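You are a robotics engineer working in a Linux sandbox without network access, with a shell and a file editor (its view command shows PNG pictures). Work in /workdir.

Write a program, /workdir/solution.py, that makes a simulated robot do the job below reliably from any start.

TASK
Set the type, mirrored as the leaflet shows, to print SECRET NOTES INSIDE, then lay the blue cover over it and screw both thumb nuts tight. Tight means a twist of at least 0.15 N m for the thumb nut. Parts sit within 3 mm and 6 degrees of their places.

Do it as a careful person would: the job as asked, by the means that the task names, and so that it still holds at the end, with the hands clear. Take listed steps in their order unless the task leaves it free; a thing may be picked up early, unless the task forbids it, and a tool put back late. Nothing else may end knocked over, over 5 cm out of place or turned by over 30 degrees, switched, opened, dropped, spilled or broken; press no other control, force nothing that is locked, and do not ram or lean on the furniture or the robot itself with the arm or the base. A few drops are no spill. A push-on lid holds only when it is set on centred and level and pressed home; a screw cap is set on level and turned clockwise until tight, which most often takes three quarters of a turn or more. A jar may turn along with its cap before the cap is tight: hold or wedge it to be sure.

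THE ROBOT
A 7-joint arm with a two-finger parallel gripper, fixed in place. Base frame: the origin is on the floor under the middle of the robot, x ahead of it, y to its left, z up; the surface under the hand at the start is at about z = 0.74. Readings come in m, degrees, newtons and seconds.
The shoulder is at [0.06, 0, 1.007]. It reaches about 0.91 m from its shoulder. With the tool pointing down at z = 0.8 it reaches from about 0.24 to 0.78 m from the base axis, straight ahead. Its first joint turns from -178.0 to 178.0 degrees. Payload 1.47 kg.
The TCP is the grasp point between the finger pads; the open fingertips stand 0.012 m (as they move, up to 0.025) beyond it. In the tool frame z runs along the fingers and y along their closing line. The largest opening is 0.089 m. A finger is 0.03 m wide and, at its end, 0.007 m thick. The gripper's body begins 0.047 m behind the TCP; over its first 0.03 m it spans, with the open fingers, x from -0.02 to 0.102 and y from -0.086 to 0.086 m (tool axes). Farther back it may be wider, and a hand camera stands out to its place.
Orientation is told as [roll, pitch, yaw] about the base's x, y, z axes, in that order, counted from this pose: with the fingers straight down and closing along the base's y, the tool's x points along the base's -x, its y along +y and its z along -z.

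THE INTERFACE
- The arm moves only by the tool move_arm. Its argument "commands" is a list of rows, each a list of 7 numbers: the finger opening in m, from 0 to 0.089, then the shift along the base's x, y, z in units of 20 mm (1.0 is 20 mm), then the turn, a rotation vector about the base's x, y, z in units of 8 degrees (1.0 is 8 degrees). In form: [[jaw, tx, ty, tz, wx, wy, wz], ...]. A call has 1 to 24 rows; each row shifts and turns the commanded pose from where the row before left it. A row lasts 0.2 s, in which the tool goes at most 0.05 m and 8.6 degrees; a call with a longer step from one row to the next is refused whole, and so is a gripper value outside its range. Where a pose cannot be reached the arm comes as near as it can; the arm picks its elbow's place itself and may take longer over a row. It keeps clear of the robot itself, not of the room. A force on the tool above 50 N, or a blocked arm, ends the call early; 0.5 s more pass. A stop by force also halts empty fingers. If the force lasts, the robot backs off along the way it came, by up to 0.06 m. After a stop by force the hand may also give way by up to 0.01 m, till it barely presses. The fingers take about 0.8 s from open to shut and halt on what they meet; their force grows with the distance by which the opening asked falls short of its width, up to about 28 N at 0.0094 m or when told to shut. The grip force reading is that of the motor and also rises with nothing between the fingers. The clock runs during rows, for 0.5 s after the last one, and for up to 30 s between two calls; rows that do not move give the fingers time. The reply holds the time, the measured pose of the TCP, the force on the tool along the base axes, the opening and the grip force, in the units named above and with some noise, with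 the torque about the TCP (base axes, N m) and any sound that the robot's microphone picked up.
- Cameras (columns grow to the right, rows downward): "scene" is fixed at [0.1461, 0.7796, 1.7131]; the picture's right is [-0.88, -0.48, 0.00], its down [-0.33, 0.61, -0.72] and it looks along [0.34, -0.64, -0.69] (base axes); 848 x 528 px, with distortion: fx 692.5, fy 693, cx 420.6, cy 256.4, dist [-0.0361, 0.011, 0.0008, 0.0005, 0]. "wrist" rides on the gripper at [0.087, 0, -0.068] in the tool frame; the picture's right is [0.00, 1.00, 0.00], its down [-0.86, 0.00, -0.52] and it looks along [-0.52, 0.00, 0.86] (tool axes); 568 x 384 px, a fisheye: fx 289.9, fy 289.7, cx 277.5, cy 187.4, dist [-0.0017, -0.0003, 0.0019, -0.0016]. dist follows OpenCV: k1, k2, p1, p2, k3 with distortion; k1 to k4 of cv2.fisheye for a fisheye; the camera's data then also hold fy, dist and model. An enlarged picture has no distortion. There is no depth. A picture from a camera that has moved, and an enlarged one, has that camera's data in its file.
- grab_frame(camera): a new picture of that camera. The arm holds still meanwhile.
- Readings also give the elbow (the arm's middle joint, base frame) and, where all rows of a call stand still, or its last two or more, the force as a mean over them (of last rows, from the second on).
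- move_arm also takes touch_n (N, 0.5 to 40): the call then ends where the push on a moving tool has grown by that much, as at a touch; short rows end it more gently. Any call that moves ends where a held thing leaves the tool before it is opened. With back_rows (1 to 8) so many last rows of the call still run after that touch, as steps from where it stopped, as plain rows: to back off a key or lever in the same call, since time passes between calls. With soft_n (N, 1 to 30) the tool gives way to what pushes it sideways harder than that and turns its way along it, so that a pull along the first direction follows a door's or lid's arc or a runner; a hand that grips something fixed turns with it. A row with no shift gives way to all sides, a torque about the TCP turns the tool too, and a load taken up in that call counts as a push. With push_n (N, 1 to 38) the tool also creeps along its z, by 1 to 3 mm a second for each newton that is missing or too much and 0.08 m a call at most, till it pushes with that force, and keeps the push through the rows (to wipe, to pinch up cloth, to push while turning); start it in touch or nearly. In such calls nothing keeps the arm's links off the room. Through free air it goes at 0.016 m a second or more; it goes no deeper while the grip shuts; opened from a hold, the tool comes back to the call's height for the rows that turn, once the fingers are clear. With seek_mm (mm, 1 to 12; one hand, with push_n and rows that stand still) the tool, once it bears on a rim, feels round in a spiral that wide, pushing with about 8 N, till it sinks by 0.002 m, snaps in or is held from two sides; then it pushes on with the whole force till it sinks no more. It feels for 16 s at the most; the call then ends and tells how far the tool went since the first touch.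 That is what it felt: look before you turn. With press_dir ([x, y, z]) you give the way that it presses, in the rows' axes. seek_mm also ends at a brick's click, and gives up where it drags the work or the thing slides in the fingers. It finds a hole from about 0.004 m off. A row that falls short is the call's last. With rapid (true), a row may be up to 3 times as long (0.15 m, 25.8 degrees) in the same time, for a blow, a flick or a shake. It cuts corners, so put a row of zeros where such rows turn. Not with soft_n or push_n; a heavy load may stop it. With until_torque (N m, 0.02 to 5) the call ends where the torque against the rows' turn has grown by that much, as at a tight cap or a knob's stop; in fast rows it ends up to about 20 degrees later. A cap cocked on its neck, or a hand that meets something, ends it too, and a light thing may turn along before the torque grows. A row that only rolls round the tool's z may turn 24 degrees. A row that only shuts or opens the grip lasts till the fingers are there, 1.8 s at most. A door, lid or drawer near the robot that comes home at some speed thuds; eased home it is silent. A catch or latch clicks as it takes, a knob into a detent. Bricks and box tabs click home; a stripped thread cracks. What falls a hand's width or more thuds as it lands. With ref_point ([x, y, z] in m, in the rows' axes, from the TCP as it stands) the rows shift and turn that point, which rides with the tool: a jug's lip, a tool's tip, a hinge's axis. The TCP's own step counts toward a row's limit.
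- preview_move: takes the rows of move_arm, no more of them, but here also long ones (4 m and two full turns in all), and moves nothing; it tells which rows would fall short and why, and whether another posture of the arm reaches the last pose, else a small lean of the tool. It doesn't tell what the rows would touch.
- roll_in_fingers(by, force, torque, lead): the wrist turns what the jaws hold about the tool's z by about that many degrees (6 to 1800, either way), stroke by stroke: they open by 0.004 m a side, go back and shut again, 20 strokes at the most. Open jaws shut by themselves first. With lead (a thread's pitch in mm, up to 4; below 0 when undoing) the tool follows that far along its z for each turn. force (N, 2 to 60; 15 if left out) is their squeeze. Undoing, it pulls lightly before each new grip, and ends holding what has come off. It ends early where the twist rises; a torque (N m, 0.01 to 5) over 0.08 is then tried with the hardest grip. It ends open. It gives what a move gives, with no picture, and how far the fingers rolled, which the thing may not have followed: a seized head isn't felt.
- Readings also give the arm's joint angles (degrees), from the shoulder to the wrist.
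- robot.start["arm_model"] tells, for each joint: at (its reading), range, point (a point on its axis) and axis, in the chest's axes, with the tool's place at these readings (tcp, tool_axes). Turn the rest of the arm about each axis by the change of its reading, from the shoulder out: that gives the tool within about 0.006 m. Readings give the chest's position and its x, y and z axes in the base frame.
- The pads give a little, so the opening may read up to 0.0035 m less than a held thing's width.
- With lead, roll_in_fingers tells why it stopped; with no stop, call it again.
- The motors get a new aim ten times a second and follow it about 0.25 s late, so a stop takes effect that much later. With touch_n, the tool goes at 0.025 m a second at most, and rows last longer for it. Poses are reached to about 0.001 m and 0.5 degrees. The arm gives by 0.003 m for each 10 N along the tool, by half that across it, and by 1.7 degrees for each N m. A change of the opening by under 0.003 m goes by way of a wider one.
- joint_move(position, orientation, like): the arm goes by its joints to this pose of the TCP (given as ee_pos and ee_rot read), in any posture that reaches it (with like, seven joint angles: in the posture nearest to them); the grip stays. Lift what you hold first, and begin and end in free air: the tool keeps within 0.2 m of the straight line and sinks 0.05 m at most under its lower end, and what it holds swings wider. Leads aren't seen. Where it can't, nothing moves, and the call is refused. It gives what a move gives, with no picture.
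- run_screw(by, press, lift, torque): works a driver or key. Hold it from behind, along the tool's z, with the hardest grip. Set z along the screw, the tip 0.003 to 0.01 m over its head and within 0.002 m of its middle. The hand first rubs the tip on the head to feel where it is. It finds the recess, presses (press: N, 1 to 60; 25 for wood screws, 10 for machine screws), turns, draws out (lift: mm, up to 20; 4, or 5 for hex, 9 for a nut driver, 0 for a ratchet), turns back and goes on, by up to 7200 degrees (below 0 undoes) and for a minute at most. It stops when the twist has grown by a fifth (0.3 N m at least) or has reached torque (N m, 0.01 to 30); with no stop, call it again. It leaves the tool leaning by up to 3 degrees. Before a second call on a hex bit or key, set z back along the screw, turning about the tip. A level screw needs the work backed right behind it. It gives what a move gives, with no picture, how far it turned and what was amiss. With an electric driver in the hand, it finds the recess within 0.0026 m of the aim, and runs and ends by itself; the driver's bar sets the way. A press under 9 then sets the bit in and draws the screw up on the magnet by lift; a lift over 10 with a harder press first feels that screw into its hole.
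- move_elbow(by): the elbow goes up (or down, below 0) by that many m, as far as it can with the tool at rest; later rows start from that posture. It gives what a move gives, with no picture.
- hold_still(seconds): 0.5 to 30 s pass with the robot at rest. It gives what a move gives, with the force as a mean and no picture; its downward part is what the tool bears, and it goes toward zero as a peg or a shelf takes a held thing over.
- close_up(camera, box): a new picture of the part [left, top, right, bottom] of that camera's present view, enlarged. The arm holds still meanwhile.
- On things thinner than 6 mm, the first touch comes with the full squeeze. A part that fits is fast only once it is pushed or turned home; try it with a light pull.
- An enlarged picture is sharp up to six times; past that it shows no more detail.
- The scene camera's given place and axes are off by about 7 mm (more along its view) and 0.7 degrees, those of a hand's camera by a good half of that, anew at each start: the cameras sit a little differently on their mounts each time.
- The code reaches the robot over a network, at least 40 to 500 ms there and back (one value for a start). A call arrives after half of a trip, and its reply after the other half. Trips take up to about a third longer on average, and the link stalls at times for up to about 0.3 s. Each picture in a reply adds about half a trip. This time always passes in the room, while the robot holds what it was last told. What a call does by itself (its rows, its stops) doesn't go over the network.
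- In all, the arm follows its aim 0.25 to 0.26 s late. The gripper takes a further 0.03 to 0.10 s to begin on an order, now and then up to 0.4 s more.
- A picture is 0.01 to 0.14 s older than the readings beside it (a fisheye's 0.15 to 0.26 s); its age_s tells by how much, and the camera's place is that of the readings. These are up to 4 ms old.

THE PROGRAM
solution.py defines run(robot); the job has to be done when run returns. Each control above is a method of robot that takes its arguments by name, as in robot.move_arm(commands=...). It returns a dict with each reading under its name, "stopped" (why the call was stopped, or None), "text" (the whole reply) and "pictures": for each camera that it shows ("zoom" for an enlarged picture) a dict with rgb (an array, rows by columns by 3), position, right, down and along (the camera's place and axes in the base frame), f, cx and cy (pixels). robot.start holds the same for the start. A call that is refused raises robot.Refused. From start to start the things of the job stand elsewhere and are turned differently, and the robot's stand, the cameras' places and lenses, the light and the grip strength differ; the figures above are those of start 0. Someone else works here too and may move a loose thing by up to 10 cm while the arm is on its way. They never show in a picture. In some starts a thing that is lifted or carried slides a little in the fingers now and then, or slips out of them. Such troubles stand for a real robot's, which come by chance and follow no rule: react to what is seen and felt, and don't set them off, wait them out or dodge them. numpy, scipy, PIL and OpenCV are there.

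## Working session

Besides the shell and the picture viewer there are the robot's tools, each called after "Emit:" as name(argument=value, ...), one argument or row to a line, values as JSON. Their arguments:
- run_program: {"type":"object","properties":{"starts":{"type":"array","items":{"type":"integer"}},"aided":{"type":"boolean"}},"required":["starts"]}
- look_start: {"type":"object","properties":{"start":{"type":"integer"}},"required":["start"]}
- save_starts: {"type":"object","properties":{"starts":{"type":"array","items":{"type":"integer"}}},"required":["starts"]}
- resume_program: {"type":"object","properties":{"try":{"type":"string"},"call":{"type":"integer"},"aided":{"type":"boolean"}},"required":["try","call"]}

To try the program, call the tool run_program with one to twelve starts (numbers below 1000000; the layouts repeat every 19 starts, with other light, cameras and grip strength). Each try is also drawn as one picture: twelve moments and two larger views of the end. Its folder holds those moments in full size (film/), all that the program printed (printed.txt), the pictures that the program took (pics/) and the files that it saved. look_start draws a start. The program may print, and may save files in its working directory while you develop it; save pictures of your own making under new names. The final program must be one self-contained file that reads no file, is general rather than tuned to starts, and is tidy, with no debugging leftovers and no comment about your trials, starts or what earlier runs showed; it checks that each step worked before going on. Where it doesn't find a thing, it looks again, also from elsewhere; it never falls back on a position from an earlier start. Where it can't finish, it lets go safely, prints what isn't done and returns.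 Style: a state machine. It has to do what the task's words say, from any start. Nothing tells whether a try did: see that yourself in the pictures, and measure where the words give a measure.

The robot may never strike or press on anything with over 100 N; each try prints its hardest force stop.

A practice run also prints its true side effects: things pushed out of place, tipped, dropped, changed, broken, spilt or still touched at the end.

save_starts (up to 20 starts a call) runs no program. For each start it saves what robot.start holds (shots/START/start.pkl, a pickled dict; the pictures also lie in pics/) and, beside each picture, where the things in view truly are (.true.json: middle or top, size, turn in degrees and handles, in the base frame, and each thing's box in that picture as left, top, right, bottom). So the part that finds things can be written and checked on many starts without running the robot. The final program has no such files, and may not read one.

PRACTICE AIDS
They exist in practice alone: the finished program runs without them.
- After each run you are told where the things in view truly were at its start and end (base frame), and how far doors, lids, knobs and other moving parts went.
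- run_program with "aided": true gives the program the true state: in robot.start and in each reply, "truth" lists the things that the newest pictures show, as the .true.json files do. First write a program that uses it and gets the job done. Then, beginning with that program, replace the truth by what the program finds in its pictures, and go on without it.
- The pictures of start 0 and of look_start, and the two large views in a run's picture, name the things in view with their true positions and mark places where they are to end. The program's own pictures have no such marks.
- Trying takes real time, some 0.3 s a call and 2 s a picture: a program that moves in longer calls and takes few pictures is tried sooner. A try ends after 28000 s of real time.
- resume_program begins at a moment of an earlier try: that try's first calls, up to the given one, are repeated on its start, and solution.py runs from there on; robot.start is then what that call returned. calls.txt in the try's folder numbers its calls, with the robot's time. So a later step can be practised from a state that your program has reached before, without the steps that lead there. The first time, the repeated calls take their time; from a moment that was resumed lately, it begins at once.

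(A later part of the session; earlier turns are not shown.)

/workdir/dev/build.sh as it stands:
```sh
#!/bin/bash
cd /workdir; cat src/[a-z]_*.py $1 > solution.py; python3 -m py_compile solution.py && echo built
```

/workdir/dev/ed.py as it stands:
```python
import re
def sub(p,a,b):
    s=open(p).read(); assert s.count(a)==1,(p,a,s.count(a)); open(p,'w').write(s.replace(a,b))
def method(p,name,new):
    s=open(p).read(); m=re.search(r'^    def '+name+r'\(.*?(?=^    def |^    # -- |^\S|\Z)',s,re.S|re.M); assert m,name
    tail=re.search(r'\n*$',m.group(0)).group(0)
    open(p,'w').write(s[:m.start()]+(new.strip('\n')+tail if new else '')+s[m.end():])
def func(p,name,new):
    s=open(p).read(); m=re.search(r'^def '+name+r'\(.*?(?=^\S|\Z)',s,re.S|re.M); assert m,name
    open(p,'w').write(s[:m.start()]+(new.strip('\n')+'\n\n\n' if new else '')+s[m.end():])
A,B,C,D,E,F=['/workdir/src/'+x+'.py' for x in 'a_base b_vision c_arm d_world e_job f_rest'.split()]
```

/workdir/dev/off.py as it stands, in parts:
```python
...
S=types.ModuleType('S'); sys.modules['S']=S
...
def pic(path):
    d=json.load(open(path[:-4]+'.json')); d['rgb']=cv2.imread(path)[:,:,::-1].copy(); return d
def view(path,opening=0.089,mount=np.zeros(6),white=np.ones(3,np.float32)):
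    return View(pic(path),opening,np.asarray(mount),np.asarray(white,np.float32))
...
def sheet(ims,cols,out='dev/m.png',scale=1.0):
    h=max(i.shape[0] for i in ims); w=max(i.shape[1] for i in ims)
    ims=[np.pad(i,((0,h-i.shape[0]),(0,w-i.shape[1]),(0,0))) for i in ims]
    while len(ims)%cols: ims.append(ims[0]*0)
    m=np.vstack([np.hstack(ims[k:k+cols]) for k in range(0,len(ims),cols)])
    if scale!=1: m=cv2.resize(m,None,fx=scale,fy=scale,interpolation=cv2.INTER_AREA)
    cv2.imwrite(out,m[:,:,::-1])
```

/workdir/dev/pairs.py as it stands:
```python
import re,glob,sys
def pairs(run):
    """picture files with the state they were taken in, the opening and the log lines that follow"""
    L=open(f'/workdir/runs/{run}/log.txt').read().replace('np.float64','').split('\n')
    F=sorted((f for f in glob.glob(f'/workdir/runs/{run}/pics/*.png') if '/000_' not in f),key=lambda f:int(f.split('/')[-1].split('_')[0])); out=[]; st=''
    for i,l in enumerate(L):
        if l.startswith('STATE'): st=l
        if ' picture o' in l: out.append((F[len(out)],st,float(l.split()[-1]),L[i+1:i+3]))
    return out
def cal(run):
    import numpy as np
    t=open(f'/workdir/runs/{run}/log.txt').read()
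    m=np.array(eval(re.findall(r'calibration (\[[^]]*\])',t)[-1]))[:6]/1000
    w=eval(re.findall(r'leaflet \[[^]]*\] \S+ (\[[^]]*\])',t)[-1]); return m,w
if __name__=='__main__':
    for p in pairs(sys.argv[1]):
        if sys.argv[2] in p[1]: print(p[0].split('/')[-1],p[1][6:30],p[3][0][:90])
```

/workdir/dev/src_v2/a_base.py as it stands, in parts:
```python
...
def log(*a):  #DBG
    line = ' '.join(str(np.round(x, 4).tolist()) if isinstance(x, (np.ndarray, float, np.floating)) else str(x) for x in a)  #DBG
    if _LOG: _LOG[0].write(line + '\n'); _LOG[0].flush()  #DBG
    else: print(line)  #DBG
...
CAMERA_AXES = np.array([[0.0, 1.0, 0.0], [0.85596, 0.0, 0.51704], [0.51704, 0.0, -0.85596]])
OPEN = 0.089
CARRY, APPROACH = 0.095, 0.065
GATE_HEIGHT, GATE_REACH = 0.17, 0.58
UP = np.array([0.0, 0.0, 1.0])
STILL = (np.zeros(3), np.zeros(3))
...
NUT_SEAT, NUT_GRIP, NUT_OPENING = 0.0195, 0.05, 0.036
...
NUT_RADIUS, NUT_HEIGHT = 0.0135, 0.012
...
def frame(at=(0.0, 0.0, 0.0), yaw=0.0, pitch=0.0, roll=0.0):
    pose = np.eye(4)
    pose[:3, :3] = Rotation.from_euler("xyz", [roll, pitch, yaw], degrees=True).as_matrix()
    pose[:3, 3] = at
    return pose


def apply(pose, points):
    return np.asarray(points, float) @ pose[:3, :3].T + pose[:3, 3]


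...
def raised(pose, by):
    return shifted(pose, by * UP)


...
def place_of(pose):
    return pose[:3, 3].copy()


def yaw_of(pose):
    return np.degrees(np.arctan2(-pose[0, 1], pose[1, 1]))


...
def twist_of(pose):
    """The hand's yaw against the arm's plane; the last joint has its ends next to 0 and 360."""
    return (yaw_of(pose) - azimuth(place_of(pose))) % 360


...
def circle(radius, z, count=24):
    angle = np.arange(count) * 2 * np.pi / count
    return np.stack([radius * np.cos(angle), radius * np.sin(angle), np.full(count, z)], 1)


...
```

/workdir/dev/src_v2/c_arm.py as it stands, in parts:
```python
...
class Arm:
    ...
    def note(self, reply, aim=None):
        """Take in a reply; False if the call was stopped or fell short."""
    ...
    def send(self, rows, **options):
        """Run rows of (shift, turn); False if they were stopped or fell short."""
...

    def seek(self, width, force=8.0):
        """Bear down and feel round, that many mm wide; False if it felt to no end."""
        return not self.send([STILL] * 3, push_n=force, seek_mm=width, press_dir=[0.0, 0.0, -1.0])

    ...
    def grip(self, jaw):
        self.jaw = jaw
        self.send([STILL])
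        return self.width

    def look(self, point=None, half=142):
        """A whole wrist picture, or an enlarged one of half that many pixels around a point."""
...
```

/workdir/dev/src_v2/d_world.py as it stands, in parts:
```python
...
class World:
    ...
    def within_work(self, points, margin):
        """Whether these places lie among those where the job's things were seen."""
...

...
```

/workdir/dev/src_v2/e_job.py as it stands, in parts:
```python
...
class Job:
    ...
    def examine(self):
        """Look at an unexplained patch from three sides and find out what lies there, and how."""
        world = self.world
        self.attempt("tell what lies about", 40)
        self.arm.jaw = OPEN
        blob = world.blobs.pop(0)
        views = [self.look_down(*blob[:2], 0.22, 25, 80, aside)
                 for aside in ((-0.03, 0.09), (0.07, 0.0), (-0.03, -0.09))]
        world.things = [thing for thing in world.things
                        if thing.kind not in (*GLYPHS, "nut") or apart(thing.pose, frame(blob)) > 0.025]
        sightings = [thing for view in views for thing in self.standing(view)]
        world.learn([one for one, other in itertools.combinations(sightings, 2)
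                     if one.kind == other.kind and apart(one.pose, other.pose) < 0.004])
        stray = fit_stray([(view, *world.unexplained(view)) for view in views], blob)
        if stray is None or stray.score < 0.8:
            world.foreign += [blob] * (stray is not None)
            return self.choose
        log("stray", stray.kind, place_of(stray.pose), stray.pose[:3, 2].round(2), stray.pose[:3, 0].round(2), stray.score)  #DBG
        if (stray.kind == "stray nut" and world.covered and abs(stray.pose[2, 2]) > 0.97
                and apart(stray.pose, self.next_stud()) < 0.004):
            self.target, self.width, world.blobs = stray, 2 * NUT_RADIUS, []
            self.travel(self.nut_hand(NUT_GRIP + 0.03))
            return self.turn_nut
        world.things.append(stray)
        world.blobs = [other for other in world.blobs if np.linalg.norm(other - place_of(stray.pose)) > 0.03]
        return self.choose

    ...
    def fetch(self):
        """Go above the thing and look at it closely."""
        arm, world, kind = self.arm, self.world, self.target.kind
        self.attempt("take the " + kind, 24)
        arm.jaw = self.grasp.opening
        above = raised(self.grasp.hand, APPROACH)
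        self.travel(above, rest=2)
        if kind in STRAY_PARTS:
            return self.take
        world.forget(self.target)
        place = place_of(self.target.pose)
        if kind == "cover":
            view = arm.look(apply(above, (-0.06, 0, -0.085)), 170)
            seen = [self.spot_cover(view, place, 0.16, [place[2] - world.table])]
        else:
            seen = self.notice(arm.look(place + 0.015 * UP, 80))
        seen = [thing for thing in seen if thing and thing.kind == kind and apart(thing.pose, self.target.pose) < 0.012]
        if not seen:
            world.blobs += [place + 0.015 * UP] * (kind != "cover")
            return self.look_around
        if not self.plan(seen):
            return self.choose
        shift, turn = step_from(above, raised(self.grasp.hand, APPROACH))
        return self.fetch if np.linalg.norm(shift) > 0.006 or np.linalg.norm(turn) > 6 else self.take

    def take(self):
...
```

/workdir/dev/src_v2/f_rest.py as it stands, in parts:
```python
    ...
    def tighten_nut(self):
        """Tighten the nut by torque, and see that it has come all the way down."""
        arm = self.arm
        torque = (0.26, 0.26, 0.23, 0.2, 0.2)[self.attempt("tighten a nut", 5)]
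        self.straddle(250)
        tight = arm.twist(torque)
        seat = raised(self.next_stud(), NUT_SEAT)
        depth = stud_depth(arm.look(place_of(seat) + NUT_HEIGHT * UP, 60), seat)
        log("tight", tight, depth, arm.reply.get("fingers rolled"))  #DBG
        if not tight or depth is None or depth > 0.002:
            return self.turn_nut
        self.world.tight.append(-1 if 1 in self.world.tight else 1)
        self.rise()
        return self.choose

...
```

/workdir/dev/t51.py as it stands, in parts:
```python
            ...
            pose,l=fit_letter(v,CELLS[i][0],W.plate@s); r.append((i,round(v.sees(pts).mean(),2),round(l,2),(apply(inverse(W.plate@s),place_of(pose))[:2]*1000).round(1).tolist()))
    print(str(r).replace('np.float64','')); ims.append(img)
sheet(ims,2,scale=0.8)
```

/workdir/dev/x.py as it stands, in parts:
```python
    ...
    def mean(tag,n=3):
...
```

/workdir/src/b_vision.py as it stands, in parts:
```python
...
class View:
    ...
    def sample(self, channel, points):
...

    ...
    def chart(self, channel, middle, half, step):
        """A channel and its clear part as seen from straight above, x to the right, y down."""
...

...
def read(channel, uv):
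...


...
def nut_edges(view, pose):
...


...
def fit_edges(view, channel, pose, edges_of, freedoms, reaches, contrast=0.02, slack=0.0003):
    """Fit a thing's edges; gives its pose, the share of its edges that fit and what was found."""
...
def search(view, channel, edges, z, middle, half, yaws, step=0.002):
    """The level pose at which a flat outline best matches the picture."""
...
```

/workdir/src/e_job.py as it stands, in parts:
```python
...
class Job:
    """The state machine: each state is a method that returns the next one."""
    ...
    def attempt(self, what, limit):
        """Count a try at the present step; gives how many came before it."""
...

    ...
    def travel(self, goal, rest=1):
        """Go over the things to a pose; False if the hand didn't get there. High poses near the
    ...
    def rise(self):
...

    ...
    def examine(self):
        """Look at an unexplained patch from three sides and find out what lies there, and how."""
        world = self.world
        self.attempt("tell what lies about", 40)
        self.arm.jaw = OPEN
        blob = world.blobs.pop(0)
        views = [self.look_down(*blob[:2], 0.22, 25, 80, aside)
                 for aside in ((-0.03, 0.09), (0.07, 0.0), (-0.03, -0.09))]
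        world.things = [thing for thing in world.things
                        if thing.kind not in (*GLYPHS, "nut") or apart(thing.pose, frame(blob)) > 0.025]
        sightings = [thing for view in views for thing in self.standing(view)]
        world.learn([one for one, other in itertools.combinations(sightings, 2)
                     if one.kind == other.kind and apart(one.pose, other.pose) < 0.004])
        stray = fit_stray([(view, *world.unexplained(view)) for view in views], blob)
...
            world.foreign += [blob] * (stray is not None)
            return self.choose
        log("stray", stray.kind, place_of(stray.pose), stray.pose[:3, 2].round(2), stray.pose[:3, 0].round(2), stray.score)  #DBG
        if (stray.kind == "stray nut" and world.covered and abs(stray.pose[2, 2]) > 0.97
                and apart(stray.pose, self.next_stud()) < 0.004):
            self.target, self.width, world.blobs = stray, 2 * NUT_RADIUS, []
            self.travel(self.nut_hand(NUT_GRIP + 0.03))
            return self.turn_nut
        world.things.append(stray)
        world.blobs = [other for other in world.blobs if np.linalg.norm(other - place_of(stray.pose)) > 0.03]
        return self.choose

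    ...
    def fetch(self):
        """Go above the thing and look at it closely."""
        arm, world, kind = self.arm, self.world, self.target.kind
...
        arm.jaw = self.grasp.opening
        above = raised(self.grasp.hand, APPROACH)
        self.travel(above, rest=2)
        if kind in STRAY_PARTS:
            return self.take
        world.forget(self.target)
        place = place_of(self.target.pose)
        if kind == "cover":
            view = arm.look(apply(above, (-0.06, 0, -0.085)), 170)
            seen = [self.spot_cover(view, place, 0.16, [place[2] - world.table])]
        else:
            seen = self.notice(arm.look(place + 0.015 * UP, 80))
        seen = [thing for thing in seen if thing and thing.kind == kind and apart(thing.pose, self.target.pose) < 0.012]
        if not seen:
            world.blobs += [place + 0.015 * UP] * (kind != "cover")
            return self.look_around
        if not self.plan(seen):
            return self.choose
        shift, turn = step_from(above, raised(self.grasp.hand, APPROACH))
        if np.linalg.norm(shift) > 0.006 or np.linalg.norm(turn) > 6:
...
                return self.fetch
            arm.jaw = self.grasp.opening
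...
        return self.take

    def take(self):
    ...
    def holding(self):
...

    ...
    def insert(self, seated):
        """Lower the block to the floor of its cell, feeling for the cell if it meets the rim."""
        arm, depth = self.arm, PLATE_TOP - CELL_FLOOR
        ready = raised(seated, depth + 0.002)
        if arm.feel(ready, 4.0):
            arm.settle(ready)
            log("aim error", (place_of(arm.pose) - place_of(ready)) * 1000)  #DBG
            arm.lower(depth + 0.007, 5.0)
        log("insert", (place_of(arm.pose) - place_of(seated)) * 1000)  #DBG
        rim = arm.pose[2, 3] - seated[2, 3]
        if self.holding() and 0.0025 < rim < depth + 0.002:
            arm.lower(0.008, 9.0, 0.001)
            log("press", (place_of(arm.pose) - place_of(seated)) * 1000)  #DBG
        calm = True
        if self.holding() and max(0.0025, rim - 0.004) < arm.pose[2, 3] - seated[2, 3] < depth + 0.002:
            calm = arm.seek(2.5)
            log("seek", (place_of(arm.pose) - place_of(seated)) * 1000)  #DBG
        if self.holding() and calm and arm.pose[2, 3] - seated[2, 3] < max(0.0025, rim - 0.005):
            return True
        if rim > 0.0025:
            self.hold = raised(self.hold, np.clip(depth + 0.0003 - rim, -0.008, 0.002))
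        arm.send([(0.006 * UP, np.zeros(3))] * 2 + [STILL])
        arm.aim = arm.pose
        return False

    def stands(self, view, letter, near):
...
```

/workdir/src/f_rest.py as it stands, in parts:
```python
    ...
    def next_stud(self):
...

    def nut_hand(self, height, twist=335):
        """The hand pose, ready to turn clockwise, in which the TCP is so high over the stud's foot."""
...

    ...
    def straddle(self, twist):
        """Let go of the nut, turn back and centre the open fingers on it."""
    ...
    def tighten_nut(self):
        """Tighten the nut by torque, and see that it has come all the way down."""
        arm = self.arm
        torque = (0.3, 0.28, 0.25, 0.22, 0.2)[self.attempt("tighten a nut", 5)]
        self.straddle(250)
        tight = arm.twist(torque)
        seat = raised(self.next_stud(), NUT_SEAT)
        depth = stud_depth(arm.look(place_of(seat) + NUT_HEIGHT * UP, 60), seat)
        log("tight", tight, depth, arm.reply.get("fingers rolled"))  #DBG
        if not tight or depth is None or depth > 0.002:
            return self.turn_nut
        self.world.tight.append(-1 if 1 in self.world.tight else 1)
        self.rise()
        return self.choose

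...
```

```bash
cd /workdir && grep -c "percentile(seen" src/b_vision.py && python3 - <<'E'
import sys; sys.path.insert(0,'dev')
from ed import *
sub(F,'(0.26, 0.26, 0.23, 0.2, 0.2)','(0.3, 0.28, 0.25, 0.22, 0.2)')
sub(E,'''        self.attempt("take the " + kind, 24)
''','''        looks = self.attempt("take the " + kind, 24)
''')
sub(E,'''        return self.fetch if np.linalg.norm(shift) > 0.006 or np.linalg.norm(turn) > 6 else self.take
''','''        if np.linalg.norm(shift) > 0.006 or np.linalg.norm(turn) > 6:
            if looks % 3 < 2:
                return self.fetch
            arm.jaw = self.grasp.opening
            self.travel(raised(self.grasp.hand, APPROACH))
        return self.take
''')
sub(E,'''        if stray is None or stray.score < 0.8:
''','''        if stray is None or stray.score < (0.8 if world.within_work([blob], 0.03)[0] else 0.9):
''')
E
awk '/STATE set_block 820/{n=1} n' runs/024_start10/log.txt | sed 's/np.float64//g; s/ q \[[^]]*\]//' | awk '/STATE examine/{m++} m<1' | grep -v "^STATE choose\|^seen\|picture" | cut -c1-190 | head -90
```

```text
1
STATE set_block 820 ('I', [0.4053, 0.0601, 0.7403], 10)
   #410 t 821.4 [0.4789, 0.0325, 0.836] [-0.1, -0.1, -90.1] e [-1.6, -0.3, 0.4] F [0.5, -0.8, 0.3] Tz 0.02 w 0.0189
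   #411 t 824.1 [0.4797, 0.0329, 0.806] [-0.1, -0.1, -90.2] e [-0.8, 0.1, 0.4] F [0.4, 0.0, -0.2] Tz -0.02 w 0.0189
held [-2.25, -0.74, 15.05] [0.687, 0.223, 0.031]
plate [518.0351, 78.8957] -90.0453 share 1.0
   #413 t 827.2 [0.4808, 0.0349, 0.794] [0.0, -15.1, -90.2] e [-0.5, -0.7, 0.2] F [-0.4, 0.3, 0.2] Tz 0.0 w 0.0189
   #414 t 828.5 [0.481, 0.0361, 0.794] [0.0, -15.0, -90.2] e [-0.6, 0.1, 0.3] F [0.5, 1.1, -0.4] Tz 0.06 w 0.0189
   #415 t 829.7 [0.4811, 0.0359, 0.7931] [0.0, -15.0, -89.7] e [-0.6, 0.3, -0.5] F [-0.2, 0.1, 0.3] Tz -0.03 w 0.0189
   #416 t 831.0 [0.4808, 0.035, 0.794] [0.0, -15.0, -90.2] e [-1.0, -0.4, -0.0] F [0.5, -0.1, -0.4] Tz 0.01 w 0.0189
   #417 t 832.5 [0.482, 0.0357, 0.7942] [0.0, -15.0, -90.2] e [-0.1, -0.1, 0.3] F [0.8, -0.5, 0.1] Tz -0.02 w 0.0189
   #418 t 833.8 [0.4808, 0.0363, 0.7939] [0.0, -15.0, -90.2] e [-0.9, 0.6, 0.2] F [-0.1, -0.2, -0.1] Tz -0.01 w 0.0189
aim error [-0.4811, 0.7409, 0.0823]
   #419 t 835.4 [0.481, 0.0362, 0.7896] [0.0, -15.0, -90.2] e [0.0, 0.0, 0.0] F [-0.4, 0.7, 0.3] Tz -0.03 w 0.0189 stopped in row 4: the force on the tool changed by as much as was asked; th
insert [-0.2811, 0.6409, 4.7823]
   #420 t 837.7 [0.4807, 0.0369, 0.7875] [0.1, -14.8, -90.2] e [0.0, 0.0, 0.0] F [0.4, 3.4, 1.0] Tz 0.02 w 0.0189 stopped in row 7: the force on the tool changed by as much as was asked; the
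press [-0.5811, 1.3409, 2.6823]
   #421 t 855.2 [0.4807, 0.0365, 0.7853] [0.5, -15.0, -89.2] e [0.0, 0.0, 0.0] F [1.5, 5.1, 6.6] Tz -0.15 w 0.0191 the tool went since the first touch: [-0.0005, -0.0003, -0.002]
seek [-0.5811, 0.9409, 0.4823]
   #422 t 856.7 [0.4771, 0.0331, 0.7907] [-0.4, -15.3, -89.6] e [-3.6, -3.4, -6.6] F [0.4, 0.5, -6.9] Tz -0.05 w 0.0191
STATE set_block 857 ('I', [0.4053, 0.0601, 0.7403], 10)
   #423 t 858.4 [0.4807, 0.039, 0.8004] [0.3, -14.9, -89.9] e [0.0, 0.0, 0.0] F [-0.5, 1.2, -4.5] Tz -0.02 w 0.0191 stopped in row 4: the force on the tool changed by as much as was asked; t
STATE put_back 859 ('I', [0.4053, 0.0601, 0.7403], 10)
   #424 t 859.7 [0.4818, 0.04, 0.8367] [-0.1, -15.1, -90.0] e [1.1, 1.0, 1.4] F [-0.7, 0.1, 0.6] Tz 0.02 w 0.0191
STATE park 861 ('I', [0.4053, 0.0601, 0.7403], 10)
parking [0.416, 0.0461, 0.7749] 180.0479 -14.9002 0.1507
   #425 t 863.2 [0.4155, 0.0454, 0.8415] [0.1, -15.2, -172.8] e [-0.5, -0.8, 1.6] F [-1.1, 0.0, -1.2] Tz 0.01 w 0.0191
   #426 t 866.6 [0.4152, 0.0455, 0.78] [0.1, -15.3, -172.7] e [-0.8, -0.7, 1.1] F [-0.4, 0.0, -0.2] Tz 0.01 w 0.0191
   #427 t 868.2 [0.4153, 0.0454, 0.7782] [0.1, -15.2, -172.7] e [0.0, 0.0, 0.0] F [-0.2, 0.1, 0.3] Tz 0.02 w 0.0191 stopped in row 3: the force on the tool changed by as much as was asked; t
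   #428 t 869.5 [0.4153, 0.0454, 0.7782] [0.1, -15.2, -172.7] e [0.0, 0.0, 0.0] F [0.0, 0.2, 0.2] Tz 0.02 w 0.033
   #429 t 870.9 [0.4158, 0.0464, 0.8349] [0.1, -15.2, -172.7] e [0.5, 1.0, -0.4] F [0.1, -0.1, 0.0] Tz -0.05 w 0.033
STATE look_around 868 ('I', [0.405, 0.045, 0.7403], -173)
   #430 t 872.1 [0.4144, 0.0452, 0.9083] [-0.3, -15.1, -172.6] e [-1.0, -0.4, -2.0] F [0.1, 0.4, -0.5] Tz 0.03 w 0.0884
   #431 t 874.3 [0.3349, -0.0552, 0.9719] [0.0, 25.0, 179.9] e [-0.4, -0.2, -0.4] F [-0.5, -1.0, -0.1] Tz 0.01 w 0.0884
   #432 t 875.4 [0.3352, -0.055, 0.9724] [0.0, 24.9, 179.9] e [-0.1, -0.0, 0.1] F [0.5, 0.0, -0.7] Tz 0.0 w 0.0884
   #433 t 876.9 [0.3352, -0.055, 0.9723] [0.0, 24.9, 179.9] e [-0.1, -0.0, 0.0] F [0.3, 0.0, 0.1] Tz 0.01 w 0.0884
   #435 t 880.1 [0.4154, 0.0791, 0.9627] [0.0, 39.9, -179.9] e [0.0, 0.2, -0.0] F [0.5, -0.2, -0.3] Tz -0.01 w 0.0884
   #436 t 881.2 [0.4153, 0.0788, 0.9626] [0.0, 39.9, -179.9] e [-0.1, -0.1, -0.1] F [0.0, 0.8, 0.1] Tz -0.01 w 0.0884
   #437 t 882.6 [0.4153, 0.0788, 0.9625] [0.0, 39.9, -179.9] e [-0.1, -0.1, -0.2] F [-0.2, -0.3, 0.3] Tz 0.0 w 0.0884
plate [510.9557, 79.0354] -91.6847 share 0.9846
blobs [[0.5164, 0.0416, 0.7553], [0.5174, 0.1146, 0.7553]]
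```

```bash
cd /workdir && cat > dev/t59.py <<'E'
import sys; sys.path.insert(0,'dev')
from off import *
from pairs import *
run='024_start10'; P=[p for p in pairs(run) if 'examine' in p[1]]
ims=[cv2.resize(pic(P[k][0])['rgb'],(400,400),interpolation=cv2.INTER_AREA) for k in (3,4,5,6,7,8,15,16)]
sheet(ims,4)
E
python3 dev/t59.py;  awk '/STATE set_block 820/{n=1} n' runs/024_start10/log.txt | sed 's/np.float64//g; s/ q \[[^]]*\]//' | grep -A4 "^grasp" | grep -v "^--\|STATE" | cut -c1-170 | head -24
```

```text
grasp [0.5038, 0.0246, 0.7922] 74.2458 -25.0 True 66 0.0188 0.0348
   #454 t 938.4 [0.5048, 0.0231, 0.8] [-0.4, -25.0, 74.3] e [0.0, 0.0, 0.0] F [0.7, -0.7, 1.3] Tz -0.01 w 0.0351 stopped in row 13: the force on the tool changed by as mu
   #455 t 939.5 [0.504, 0.0235, 0.8001] [-0.3, -25.0, 74.3] e [-0.8, 0.4, 0.1] F [0.8, -0.5, 0.9] Tz -0.01 w 0.0351
   #456 t 940.7 [0.503, 0.0231, 0.8329] [0.2, -24.9, 74.1] e [-1.8, 0.0, -2.4] F [-0.2, 0.7, -0.4] Tz -0.03 w 0.0348
grasp [0.5028, 0.112, 0.808] 176.7283 -0.0 True -28 0.0261 0.0421
   #482 t 1012.6 [0.5033, 0.1112, 0.8102] [0.3, 0.1, 176.7] e [0.5, -0.8, 0.2] F [-0.2, 0.3, 0.1] Tz 0.03 w 0.0419
   #483 t 1013.9 [0.5034, 0.1116, 0.8094] [-0.2, 0.2, 176.7] e [0.9, -1.0, 0.8] F [0.5, 0.9, 0.1] Tz 0.0 w 0.0419
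   #484 t 1015.2 [0.5024, 0.112, 0.8084] [-0.2, 0.2, 176.7] e [0.2, -0.8, 0.6] F [-0.1, -0.6, 0.1] Tz -0.05 w 0.0419
   #485 t 1016.9 [0.5025, 0.1119, 0.8084] [-0.3, -0.3, 176.7] e [0.3, -0.9, 0.6] F [-0.3, -0.2, 0.0] Tz -0.03 w 0.0
grasp [0.5031, 0.1113, 0.8055] -18.1255 -15.0 False -15 0.0314 0.0474
   #513 t 1097.4 [0.505, 0.1122, 0.8082] [-0.1, -15.0, -18.1] e [1.9, 1.0, 0.7] F [0.2, 0.3, 0.4] Tz 0.0 w 0.0474
   #514 t 1098.7 [0.5039, 0.111, 0.806] [-0.1, -15.0, -18.1] e [1.9, 0.4, 0.1] F [0.1, -0.8, -0.1] Tz 0.03 w 0.0474
   #515 t 1100.0 [0.5027, 0.1115, 0.8061] [-0.1, -15.0, -18.1] e [1.2, 0.7, 0.5] F [-0.1, -0.3, -0.7] Tz 0.03 w 0.0474
   #516 t 1101.5 [0.5027, 0.1114, 0.8058] [0.1, -15.1, -18.1] e [1.2, 0.6, 0.2] F [-1.5, -1.0, 1.0] Tz -0.01 w 0.0
grasp [0.5065, 0.111, 0.8088] -20.0391 -25.0 False -25 0.0311 0.0471
   #545 t 1193.7 [0.5075, 0.1125, 0.8097] [0.1, -25.0, -20.2] e [1.0, 1.5, -1.1] F [-0.2, 0.0, 0.7] Tz 0.0 w 0.0472
   #546 t 1195.0 [0.5069, 0.1114, 0.8098] [0.1, -25.0, -20.2] e [0.9, 1.3, -0.5] F [-1.2, 0.5, -0.5] Tz 0.01 w 0.0472
   #547 t 1196.2 [0.5057, 0.1106, 0.8088] [0.1, -25.0, -20.2] e [-0.1, 0.7, -0.9] F [-0.5, -0.3, -0.1] Tz 0.0 w 0.0472
   #548 t 1197.5 [0.5057, 0.1107, 0.8089] [0.1, -25.0, -20.2] e [-0.6, 0.6, -0.8] F [0.2, -0.1, 0.1] Tz -0.03 w 0.0472
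grasp [0.4937, 0.1166, 0.8025] -20.5834 -25.0 False -25 0.0328 0.0488
   #584 t 1308.0 [0.4927, 0.1154, 0.8043] [-0.1, -25.1, -20.6] e [-0.9, -1.2, -0.2] F [0.3, -1.3, 1.1] Tz -0.02 w 0.0489
   #585 t 1309.3 [0.4928, 0.1168, 0.803] [0.0, -25.1, -20.6] e [-1.3, -0.5, -0.5] F [0.8, -0.5, 0.0] Tz 0.02 w 0.0489
   #586 t 1310.5 [0.4936, 0.1164, 0.8031] [0.0, -25.1, -20.6] e [-1.0, -0.7, -0.1] F [0.2, 1.7, 0.1] Tz 0.01 w 0.0489
   #587 t 1312.0 [0.4936, 0.1161, 0.8031] [0.0, -25.1, -20.6] e [-1.0, -1.0, -0.1] F [-0.8, -0.2, -0.5] Tz -0.01 w 0.0003
```

View /workdir/dev/m.png

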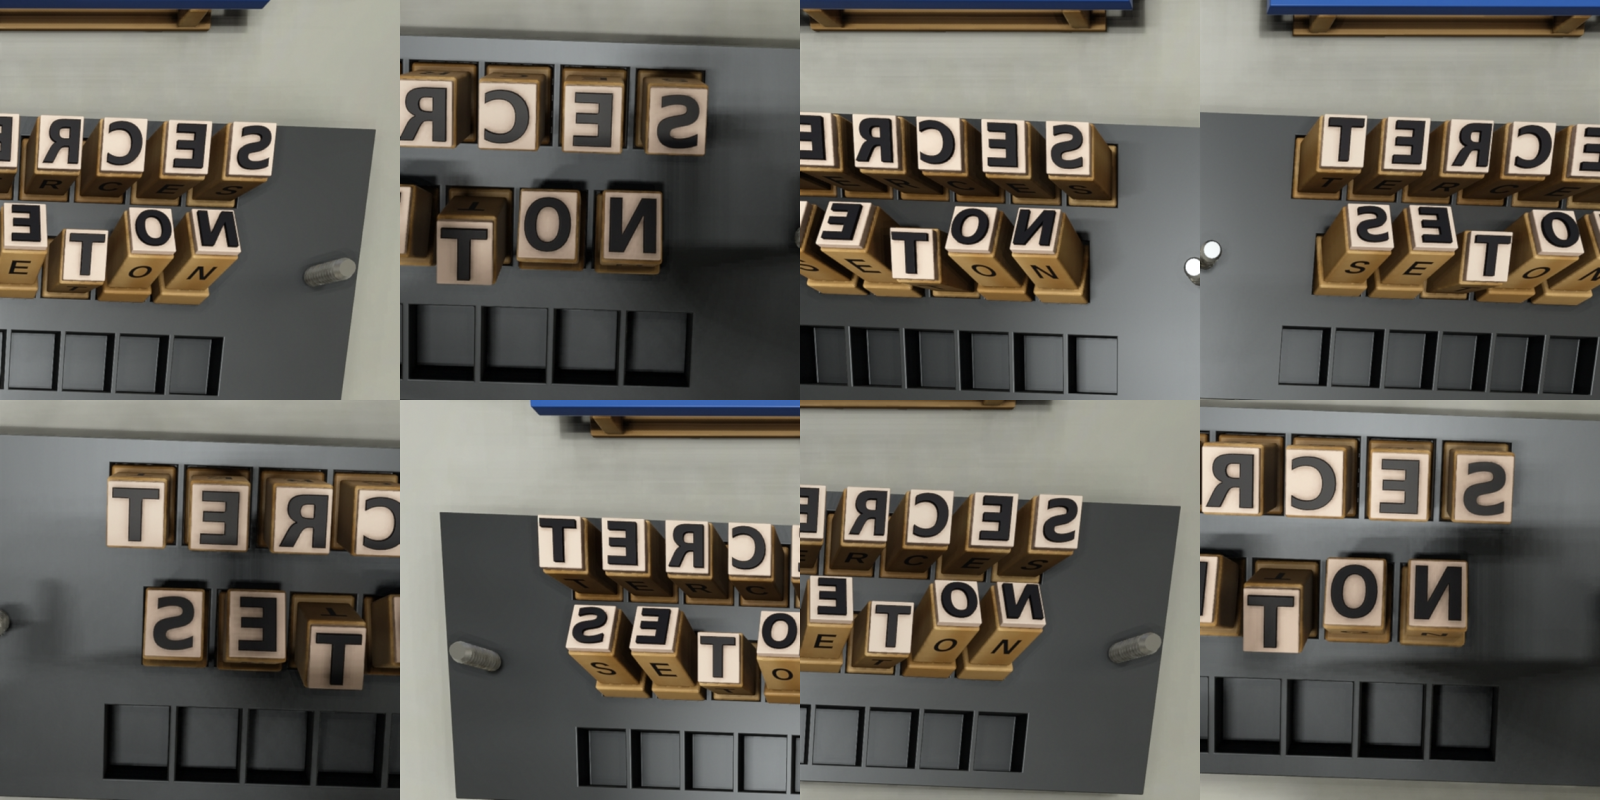

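```bash
cd /workdir && python3 - <<'E'
import sys; sys.path.insert(0,'dev')
from ed import *
sub(C,'''    def seek(self, width, force=8.0):''','''    def withdraw(self, by):
        """Ease off the push and go straight up; False if what is held sticks."""
        self.send([(GIVE * np.clip(self.reply["contact_force"][2], 0, 10) * UP, np.zeros(3)), STILL])
        free = self.send([(by / 6 * UP, np.zeros(3))] * 6 + [STILL], touch_n=3.0)
        self.aim = self.pose
        return free

    def seek(self, width, force=8.0):''')
sub(A,'OPEN = 0.089\n','OPEN, GIVE = 0.089, 0.0003\n')
sub(E,'''        arm.send([(0.006 * UP, np.zeros(3))] * 2 + [STILL])
        arm.aim = arm.pose
        return False
''','''        return not arm.withdraw(0.012) and self.holding()
''')
sub(E,'''        """Lower the block to the floor of its cell, feeling for the cell if it meets the rim."""''',
'''        """Lower the block into its cell, feeling for the cell if it meets the rim. False if it was
        lifted off again; one that sticks stays, since pulling it would lift the plate."""''')
E
cat > dev/notype.py <<'E'

# dev: skip the type, then measure the nuts' torque curves
def _notype():
    Job.next_cell=lambda self:None
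    def check_type(self):
        self.world.type={i:None for i in range(17)}; return self.choose
    Job.check_type=check_type
    Job.read_type=lambda self,view:None
    Job.track_type=lambda self,view:not self.world.covered
    Job.missing=lambda self:Counter(["nut"]*(2-len(self.world.tight))+["cover"]*(not self.world.covered))-Counter(t.kind for t in self.world.things)
    orig=Job.finish
    def finish(self):
        arm,w=self.arm,self.world
        def sweep(name,step,count):
            out=[]
            for k in range(count):
                arm.send([(np.zeros(3),step*arm.aim[:3,2])]+[STILL]*2); T=[arm.reply['ft_torque'][2]]
                for _ in range(4): T.append(arm.robot.hold_still(seconds=0.5)['ft_torque'][2])
                out.append(f"{twist_of(arm.pose)-250:.0f}:{np.mean(T):.2f}")
            log("UNDO",name,' '.join(out))
        for side,tight in ((1,[]),(-1,[1])):
            w.tight=tight; arm.jaw=NUT_OPENING
            self.travel(self.nut_hand(NUT_GRIP+0.03,250)); self.straddle(250); arm.grip(0.0)
            if side<0: sweep('on',-2.0,8)
            sweep('back',3.0,22); sweep('again',-3.0,28)
            arm.grip(NUT_OPENING); self.rise()
        w.tight=[1,-1]
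        return orig(self)
    Job.finish=finish
_notype()
E
dev/build.sh dev/notype.py
```

```text
built
```

Emit:
run_program(
  starts=[13,14],
)

```text
start 13: the program ran to its end; ended at 1576 s after 919 calls; force stops 0; side effects: none; picture: runs/025_start13/film.png
truly, at the start (base frame, m): type block middle [0.396, 0.161, 0.756], turned 170.0 degrees; type block middle [0.359, -0.07, 0.756], turned 135.0 degrees; type block middle [0.621, 0.234, 0.756], turned -142.0 degrees; type block middle [0.431, -0.144, 0.756], turned -174.0 degrees; type block middle [0.381, 0.034, 0.756], turned -155.0 degrees; type block middle [0.524, 0.327, 0.756], turned 87.0 degrees; type block middle [0.428, -0.268, 0.756], turned 110.0 degrees; type block middle [0.617, -0.122, 0.756], turned 82.0 degrees; type block middle [0.566, 0.396, 0.756], turned 83.0 degrees; type block middle [0.68, -0.161, 0.756], turned 4.0 degrees; type block middle [0.411, -0.091, 0.756], turned -74.0 degrees; type block middle [0.473, 0.27, 0.756], turned -21.0 degrees; type block middle [0.65, -0.256, 0.756], turned -128.0 degrees; type block middle [0.595, 0.31, 0.756], turned 172.0 degrees; type block middle [0.474, 0.465, 0.756], turned 170.0 degrees; type block middle [0.43, 0.058, 0.756], turned -175.0 degrees
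truly, at the end (base frame, m): type block middle [0.396, 0.161, 0.756], turned 170.0 degrees; type block middle [0.359, -0.07, 0.756], turned 135.0 degrees; type block middle [0.621, 0.234, 0.756], turned -142.0 degrees; type block middle [0.431, -0.144, 0.756], turned -174.0 degrees; type block middle [0.381, 0.034, 0.756], turned -155.0 degrees; type block middle [0.614, 0.368, 0.756], turned 79.0 degrees; type block middle [0.428, -0.268, 0.756], turned 110.0 degrees; type block middle [0.617, -0.122, 0.756], turned 82.0 degrees; type block middle [0.566, 0.396, 0.756], turned 83.0 degrees; type block middle [0.68, -0.161, 0.756], turned 4.0 degrees; type block middle [0.411, -0.091, 0.756], turned -74.0 degrees; type block middle [0.473, 0.27, 0.756], turned -21.0 degrees; type block middle [0.65, -0.256, 0.756], turned -128.0 degrees; type block middle [0.595, 0.31, 0.756], turned 172.0 degrees; type block middle [0.474, 0.465, 0.756], turned 170.0 degrees; type block middle [0.43, 0.058, 0.756], turned -175.0 degrees
The type is set, the cover lies on it and both thumb nuts are tight.

start 14: the program ran to its end; ended at 1283 s after 853 calls; force stops 0; side effects: none; picture: runs/025_start14/film.png
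truly, at the start (base frame, m): type block middle [0.544, -0.319, 0.756], turned 42.0 degrees; type block middle [0.519, -0.365, 0.756], turned 26.0 degrees; type block middle [0.449, 0.022, 0.756], turned 36.0 degrees; type block middle [0.673, -0.371, 0.756], turned -127.0 degrees; type block middle [0.735, -0.431, 0.756], turned -33.0 degrees; type block middle [0.679, 0.14, 0.756], turned -159.0 degrees; type block middle [0.562, -0.448, 0.756], turned -89.0 degrees; type block middle [0.435, -0.256, 0.756], turned -175.0 degrees; type block middle [0.81, -0.061, 0.756], turned -177.0 degrees; type block middle [0.481, -0.048, 0.756], turned -173.0 degrees; type block middle [0.533, -0.275, 0.756], turned 71.0 degrees; type block middle [0.797, 0.041, 0.756], turned -78.0 degrees; type block middle [0.63, -0.271, 0.756], turned 60.0 degrees; type block middle [0.726, 0.167, 0.756], turned 90.0 degrees; type block middle [0.497, 0.037, 0.756], turned -86.0 degrees; type block middle [0.411, -0.111, 0.756], turned 52.0 degrees
truly, at the end (base frame, m): type block middle [0.544, -0.319, 0.756], turned 42.0 degrees; type block middle [0.519, -0.365, 0.756], turned 26.0 degrees; type block middle [0.449, 0.022, 0.756], turned 36.0 degrees; type block middle [0.673, -0.371, 0.756], turned -127.0 degrees; type block middle [0.735, -0.431, 0.756], turned -33.0 degrees; type block middle [0.679, 0.14, 0.756], turned -159.0 degrees; type block middle [0.562, -0.448, 0.756], turned -89.0 degrees; type block middle [0.435, -0.256, 0.756], turned -175.0 degrees; type block middle [0.81, -0.061, 0.756], turned -177.0 degrees; type block middle [0.481, -0.048, 0.756], turned -173.0 degrees; type block middle [0.533, -0.275, 0.756], turned 71.0 degrees; type block middle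 [0.797, 0.041, 0.756], turned -78.0 degrees; type block middle [0.63, -0.271, 0.756], turned 60.0 degrees; type block middle [0.726, 0.167, 0.756], turned 90.0 degrees; type block middle [0.497, 0.037, 0.756], turned -86.0 degrees; type block middle [0.411, -0.111, 0.756], turned 52.0 degrees
The type is set, the cover lies on it and both thumb nuts are tight.
```

```bash
cd /workdir; grep -h "^UNDO\|^tight\|^stroke F" runs/025*/log.txt; grep -h "finger_force" -r runs/025_start13/calls.txt | tail -1 | cut -c1-200
```

```text
stroke False 26.2118 0.0489
tight True 0.0002 17.0
stroke False 25.8046 0.0487
tight True 0.0003 17.0
UNDO back 3:0.01 6:0.06 9:0.05 11:-0.06 14:-0.16 17:-0.12 20:-0.10 24:-0.04 27:-0.00 30:-0.02 33:0.00 36:0.00 39:-0.01 42:-0.02 45:0.00 48:-0.01 51:-0.01 54:-0.02 57:-0.01 60:-0.01 63:0.00 66:-0.01
UNDO again 63:0.01 60:0.02 57:-0.01 54:-0.00 51:0.02 48:-0.01 45:0.01 42:0.01 39:-0.02 36:0.01 33:0.01 30:-0.02 27:0.04 24:0.06 21:0.07 18:0.09 15:0.12 12:0.15 9:0.20 6:0.14 3:0.12 0:0.06 -3:0.08 -6:0.08 -9:0.04 -12:0.01 -15:-0.07 -18:0.04
UNDO on -2:0.07 -4:0.09 -6:0.04 -8:0.04 -10:0.03 -12:0.02 -14:-0.03 -16:-0.07
UNDO back -13:-0.11 -10:-0.09 -7:-0.03 -4:-0.04 -1:-0.04 2:-0.01 5:0.01 8:-0.01 11:-0.02 14:0.01 17:-0.02 20:-0.03 23:0.00 26:0.01 29:0.00 32:-0.02 35:-0.02 38:-0.02 41:-0.02 44:-0.01 47:-0.04 50:-0.01
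UNDO again 47:-0.03 44:-0.01 41:0.00 38:0.00 35:0.02 32:-0.01 29:0.01 26:-0.02 23:0.00 20:-0.01 17:0.01 14:-0.01 11:-0.01 8:-0.00 5:-0.01 2:0.02 -1:0.02 -4:0.06 -7:0.05 -10:0.07 -13:0.08 -16:0.09 -19:0.11 -21:0.11 -24:0.20 -27:0.15 -31:0.08 -34:0.06
stroke False 26.7826 0.0486
tight True 0.0004 2.0
stroke False 326.2874 0.0493
tight True 0.0004 17.0
UNDO back 3:-0.05 5:-0.05 9:0.03 12:0.07 15:0.08 18:-0.05 21:-0.14 24:-0.14 27:-0.08 30:-0.06 33:-0.05 36:-0.06 39:-0.03 42:-0.02 45:-0.00 48:-0.01 51:0.00 54:0.02 57:-0.00 60:0.01 63:0.00 66:-0.01
UNDO again 63:-0.04 60:0.01 57:-0.01 54:0.00 51:-0.03 48:-0.01 45:0.00 42:0.02 39:0.01 36:0.03 33:0.05 30:0.07 28:0.07 24:0.12 22:0.10 19:0.13 16:0.15 13:0.09 10:0.10 6:0.07 3:0.03 0:0.02 -2:0.02 -6:-0.09 -9:-0.03 -12:0.08 -14:0.14 -18:0.08
UNDO on -2:0.11 -4:0.12 -6:0.09 -8:0.09 -10:0.05 -12:0.02 -14:-0.01 -16:-0.01
UNDO back -13:-0.04 -10:-0.04 -7:-0.03 -4:0.02 -1:0.02 2:0.09 5:-0.04 8:-0.08 11:-0.10 14:-0.05 17:-0.05 20:-0.04 23:-0.03 26:-0.03 29:-0.01 32:-0.01 35:-0.01 38:-0.01 41:0.01 44:-0.02 47:-0.01 50:-0.01
UNDO again 47:0.00 44:-0.00 41:0.02 38:-0.02 35:0.01 32:0.00 29:0.02 26:0.00 23:0.01 20:0.04 17:0.04 14:0.04 11:0.08 9:0.11 6:0.16 3:0.13 -0:0.17 -3:0.10 -6:0.05 -10:0.05 -13:0.02 -16:-0.03 -19:-0.02 -22:-0.05 -25:0.05 -27:0.07 -30:0.13 -33:0.09
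```

```bash
cd /workdir && python3 - <<'E'
s=open('dev/notype.py').read()
a=s.index('    orig=Job.finish'); 
s=s[:a]+'''    def finish(self):
        arm,w=self.arm,self.world
        def shot(name,T=0.0):
            v=arm.look(place_of(self.next_stud())+(NUT_SEAT+NUT_HEIGHT)*UP,48)
            log("SHOT",name,round(twist_of(arm.pose)-250,1),round(float(T),3),arm.reply['finger_force'],place_of(self.next_stud()),yaw_of(w.plate))
        def sweep(name,step,count):
            for k in range(count):
                arm.send([(np.zeros(3),step*arm.aim[:3,2])]); T=[arm.reply['ft_torque'][2]]
                for _ in range(2): T.append(arm.robot.hold_still(seconds=0.5)['ft_torque'][2])
                shot(name,np.mean(T))
        def rolls(levels,force=30):
            for T in levels:
                self.straddle(250)
                r=arm.robot.roll_in_fingers(by=90,force=force,torque=T,lead=1.5); arm.note(r); arm.jaw=arm.width
                shot(f"roll{T}/{force}/{r['fingers rolled']}/{'stop' if r['stopped'] else 'none'}")
        w.tight=[]; arm.jaw=NUT_OPENING
        self.travel(self.nut_hand(NUT_GRIP+0.03,250)); self.straddle(250); shot('open'); arm.grip(0.0); shot('grip')
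        sweep('back',3.0,18); sweep('again',-3.0,20); arm.grip(NUT_OPENING); shot('open')
        rolls((0.16,0.2,0.25,0.3,0.3,0.35,0.45)); rolls((0.45,),60)
        self.straddle(250); arm.grip(0.0); shot('grip'); sweep('back',3.0,18)
        arm.grip(NUT_OPENING); self.rise()
    Job.finish=finish
    choose=Job.choose
    Job.choose=lambda self:self.finish if self.world.tight else choose(self)
    Job.choose.__name__='choose'
_notype()
'''
open('dev/x7.py','w').write(s)
E
dev/build.sh dev/x7.py
```

```text
built
```

Emit:
run_program(
  starts=[13,2],
)

```text
start 13: the program ran to its end; ended at 852 s after 501 calls; force stops 0; side effects: none; picture: runs/026_start13/film.png
truly, at the start (base frame, m): type block middle [0.396, 0.161, 0.756], turned 170.0 degrees; type block middle [0.359, -0.07, 0.756], turned 135.0 degrees; type block middle [0.621, 0.234, 0.756], turned -142.0 degrees; type block middle [0.431, -0.144, 0.756], turned -174.0 degrees; type block middle [0.381, 0.034, 0.756], turned -155.0 degrees; type block middle [0.524, 0.327, 0.756], turned 87.0 degrees; type block middle [0.428, -0.268, 0.756], turned 110.0 degrees; type block middle [0.617, -0.122, 0.756], turned 82.0 degrees; type block middle [0.566, 0.396, 0.756], turned 83.0 degrees; type block middle [0.68, -0.161, 0.756], turned 4.0 degrees; type block middle [0.411, -0.091, 0.756], turned -74.0 degrees; type block middle [0.473, 0.27, 0.756], turned -21.0 degrees; type block middle [0.65, -0.256, 0.756], turned -128.0 degrees; type block middle [0.595, 0.31, 0.756], turned 172.0 degrees; type block middle [0.474, 0.465, 0.756], turned 170.0 degrees; type block middle [0.43, 0.058, 0.756], turned -175.0 degrees
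truly, at the end (base frame, m): type block middle [0.396, 0.161, 0.756], turned 170.0 degrees; type block middle [0.359, -0.07, 0.756], turned 135.0 degrees; type block middle [0.621, 0.234, 0.756], turned -142.0 degrees; type block middle [0.431, -0.144, 0.756], turned -174.0 degrees; type block middle [0.381, 0.034, 0.756], turned -155.0 degrees; type block middle [0.524, 0.327, 0.756], turned 87.0 degrees; type block middle [0.428, -0.268, 0.756], turned 110.0 degrees; type block middle [0.617, -0.122, 0.756], turned 82.0 degrees; type block middle [0.566, 0.396, 0.756], turned 83.0 degrees; type block middle [0.68, -0.161, 0.756], turned 4.0 degrees; type block middle [0.411, -0.091, 0.756], turned -74.0 degrees; type block middle [0.473, 0.27, 0.756], turned -21.0 degrees; type block middle [0.65, -0.256, 0.756], turned -128.0 degrees; type block middle [0.595, 0.31, 0.756], turned 172.0 degrees; type block middle [0.474, 0.465, 0.756], turned 170.0 degrees; type block middle [0.43, 0.058, 0.756], turned -175.0 degrees

start 2: the program ran to its end; ended at 714 s after 501 calls; force stops 0; side effects: none; picture: runs/026_start2/film.png
truly, at the start (base frame, m): type block middle [0.435, -0.256, 0.756], turned -33.0 degrees; type block middle [0.745, 0.042, 0.756], turned 71.0 degrees; type block middle [0.362, 0.422, 0.756], turned -45.0 degrees; type block middle [0.383, 0.039, 0.756], turned 155.0 degrees; type block middle [0.744, -0.01, 0.756], turned -126.0 degrees; type block middle [0.51, 0.283, 0.756], turned -49.0 degrees; type block middle [0.718, -0.11, 0.756], turned -131.0 degrees; type block middle [0.689, -0.21, 0.756], turned 9.0 degrees; type block middle [0.405, 0.181, 0.756], turned 130.0 degrees; type block middle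 [0.382, 0.278, 0.756], turned 163.0 degrees; type block middle [0.548, -0.091, 0.756], turned 88.0 degrees; type block middle [0.591, 0.236, 0.756], turned -61.0 degrees; type block middle [0.353, 0.088, 0.756], turned 165.0 degrees; type block middle [0.631, 0.439, 0.756], turned -58.0 degrees; type block middle [0.733, 0.25, 0.756], turned -171.0 degrees; type block middle [0.356, 0.215, 0.756], turned -3.0 degrees
truly, at the end (base frame, m): type block middle [0.435, -0.256, 0.756], turned -33.0 degrees; type block middle [0.745, 0.042, 0.756], turned 71.0 degrees; type block middle [0.362, 0.422, 0.756], turned -45.0 degrees; type block middle [0.383, 0.039, 0.756], turned 155.0 degrees; type block middle [0.744, -0.01, 0.756], turned -126.0 degrees; type block middle [0.51, 0.283, 0.756], turned -49.0 degrees; type block middle [0.718, -0.11, 0.756], turned -131.0 degrees; type block middle [0.689, -0.21, 0.756], turned 9.0 degrees; type block middle [0.405, 0.181, 0.756], turned 130.0 degrees; type block middle [0.382, 0.278, 0.756], turned 163.0 degrees; type block middle [0.548, -0.091, 0.756], turned 88.0 degrees; type block middle [0.591, 0.236, 0.756], turned -61.0 degrees; type block middle [0.353, 0.088, 0.756], turned 165.0 degrees; type block middle [0.631, 0.439, 0.756], turned -58.0 degrees; type block middle [0.733, 0.25, 0.756], turned -171.0 degrees; type block middle [0.356, 0.215, 0.756], turned -3.0 degrees
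```

```bash
cd /workdir; cat > dev/t60.py <<'E'
import sys; sys.path.insert(0,'dev')
from off import *
from pairs import *
run=sys.argv[1]; m,w=cal(run); P=[p for p in pairs(run) if p[3][0].startswith('SHOT')]
S.log=lambda *a:None
ims=[]; prof=[]; names=[]
for f,st,op,L in P:
    v=view(f,op,m,w); t=L[0].split(); stud=eval(re.search(r'\[.*\]',L[0]).group(0))
    def far_rim(view, pose):
        e=nut_edges(view,pose); return e[e[:,0,2]>NUT_HEIGHT/2]
    pose,sh,_=fit_edges(v,v.tint/200,frame(np.add(stud,(0,0,NUT_SEAT))),far_rim,(0,1),(0.003,0.0015),0.01,0.0006)
    ch,_,_=v.chart(v.grey,place_of(pose)+NUT_HEIGHT*UP,0.016,0.0001); ims.append(np.dstack([np.clip(ch*2,0,255)]*3).astype(np.uint8))
    prof.append(np.array([v.sample(np.log(v.grey+5),apply(pose,circle(r,NUT_HEIGHT,720))) for r in np.arange(0.007,0.0141,0.0005)])); names.append(t[1:5])
np.save('dev/prof.npy',prof); json.dump(names,open('dev/names.json','w'))
F=abs(np.fft.rfft(np.array(prof),axis=2)).mean(0); print([(k,F[:,k].argmax(),round(F[:,k].max())) for k in np.argsort(-F.max(0)[8:60])[:6]+8])
sheet([ims[k] for k in (0,1,6,12,18,30,40,44)],4)
E
python3 dev/t60.py 026_start13
```

```text
[(np.int64(8), np.int64(12), 44), (np.int64(16), np.int64(9), 40), (np.int64(17), np.int64(12), 39), (np.int64(14), np.int64(12), 39), (np.int64(25), np.int64(13), 37), (np.int64(24), np.int64(12), 37)]
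```

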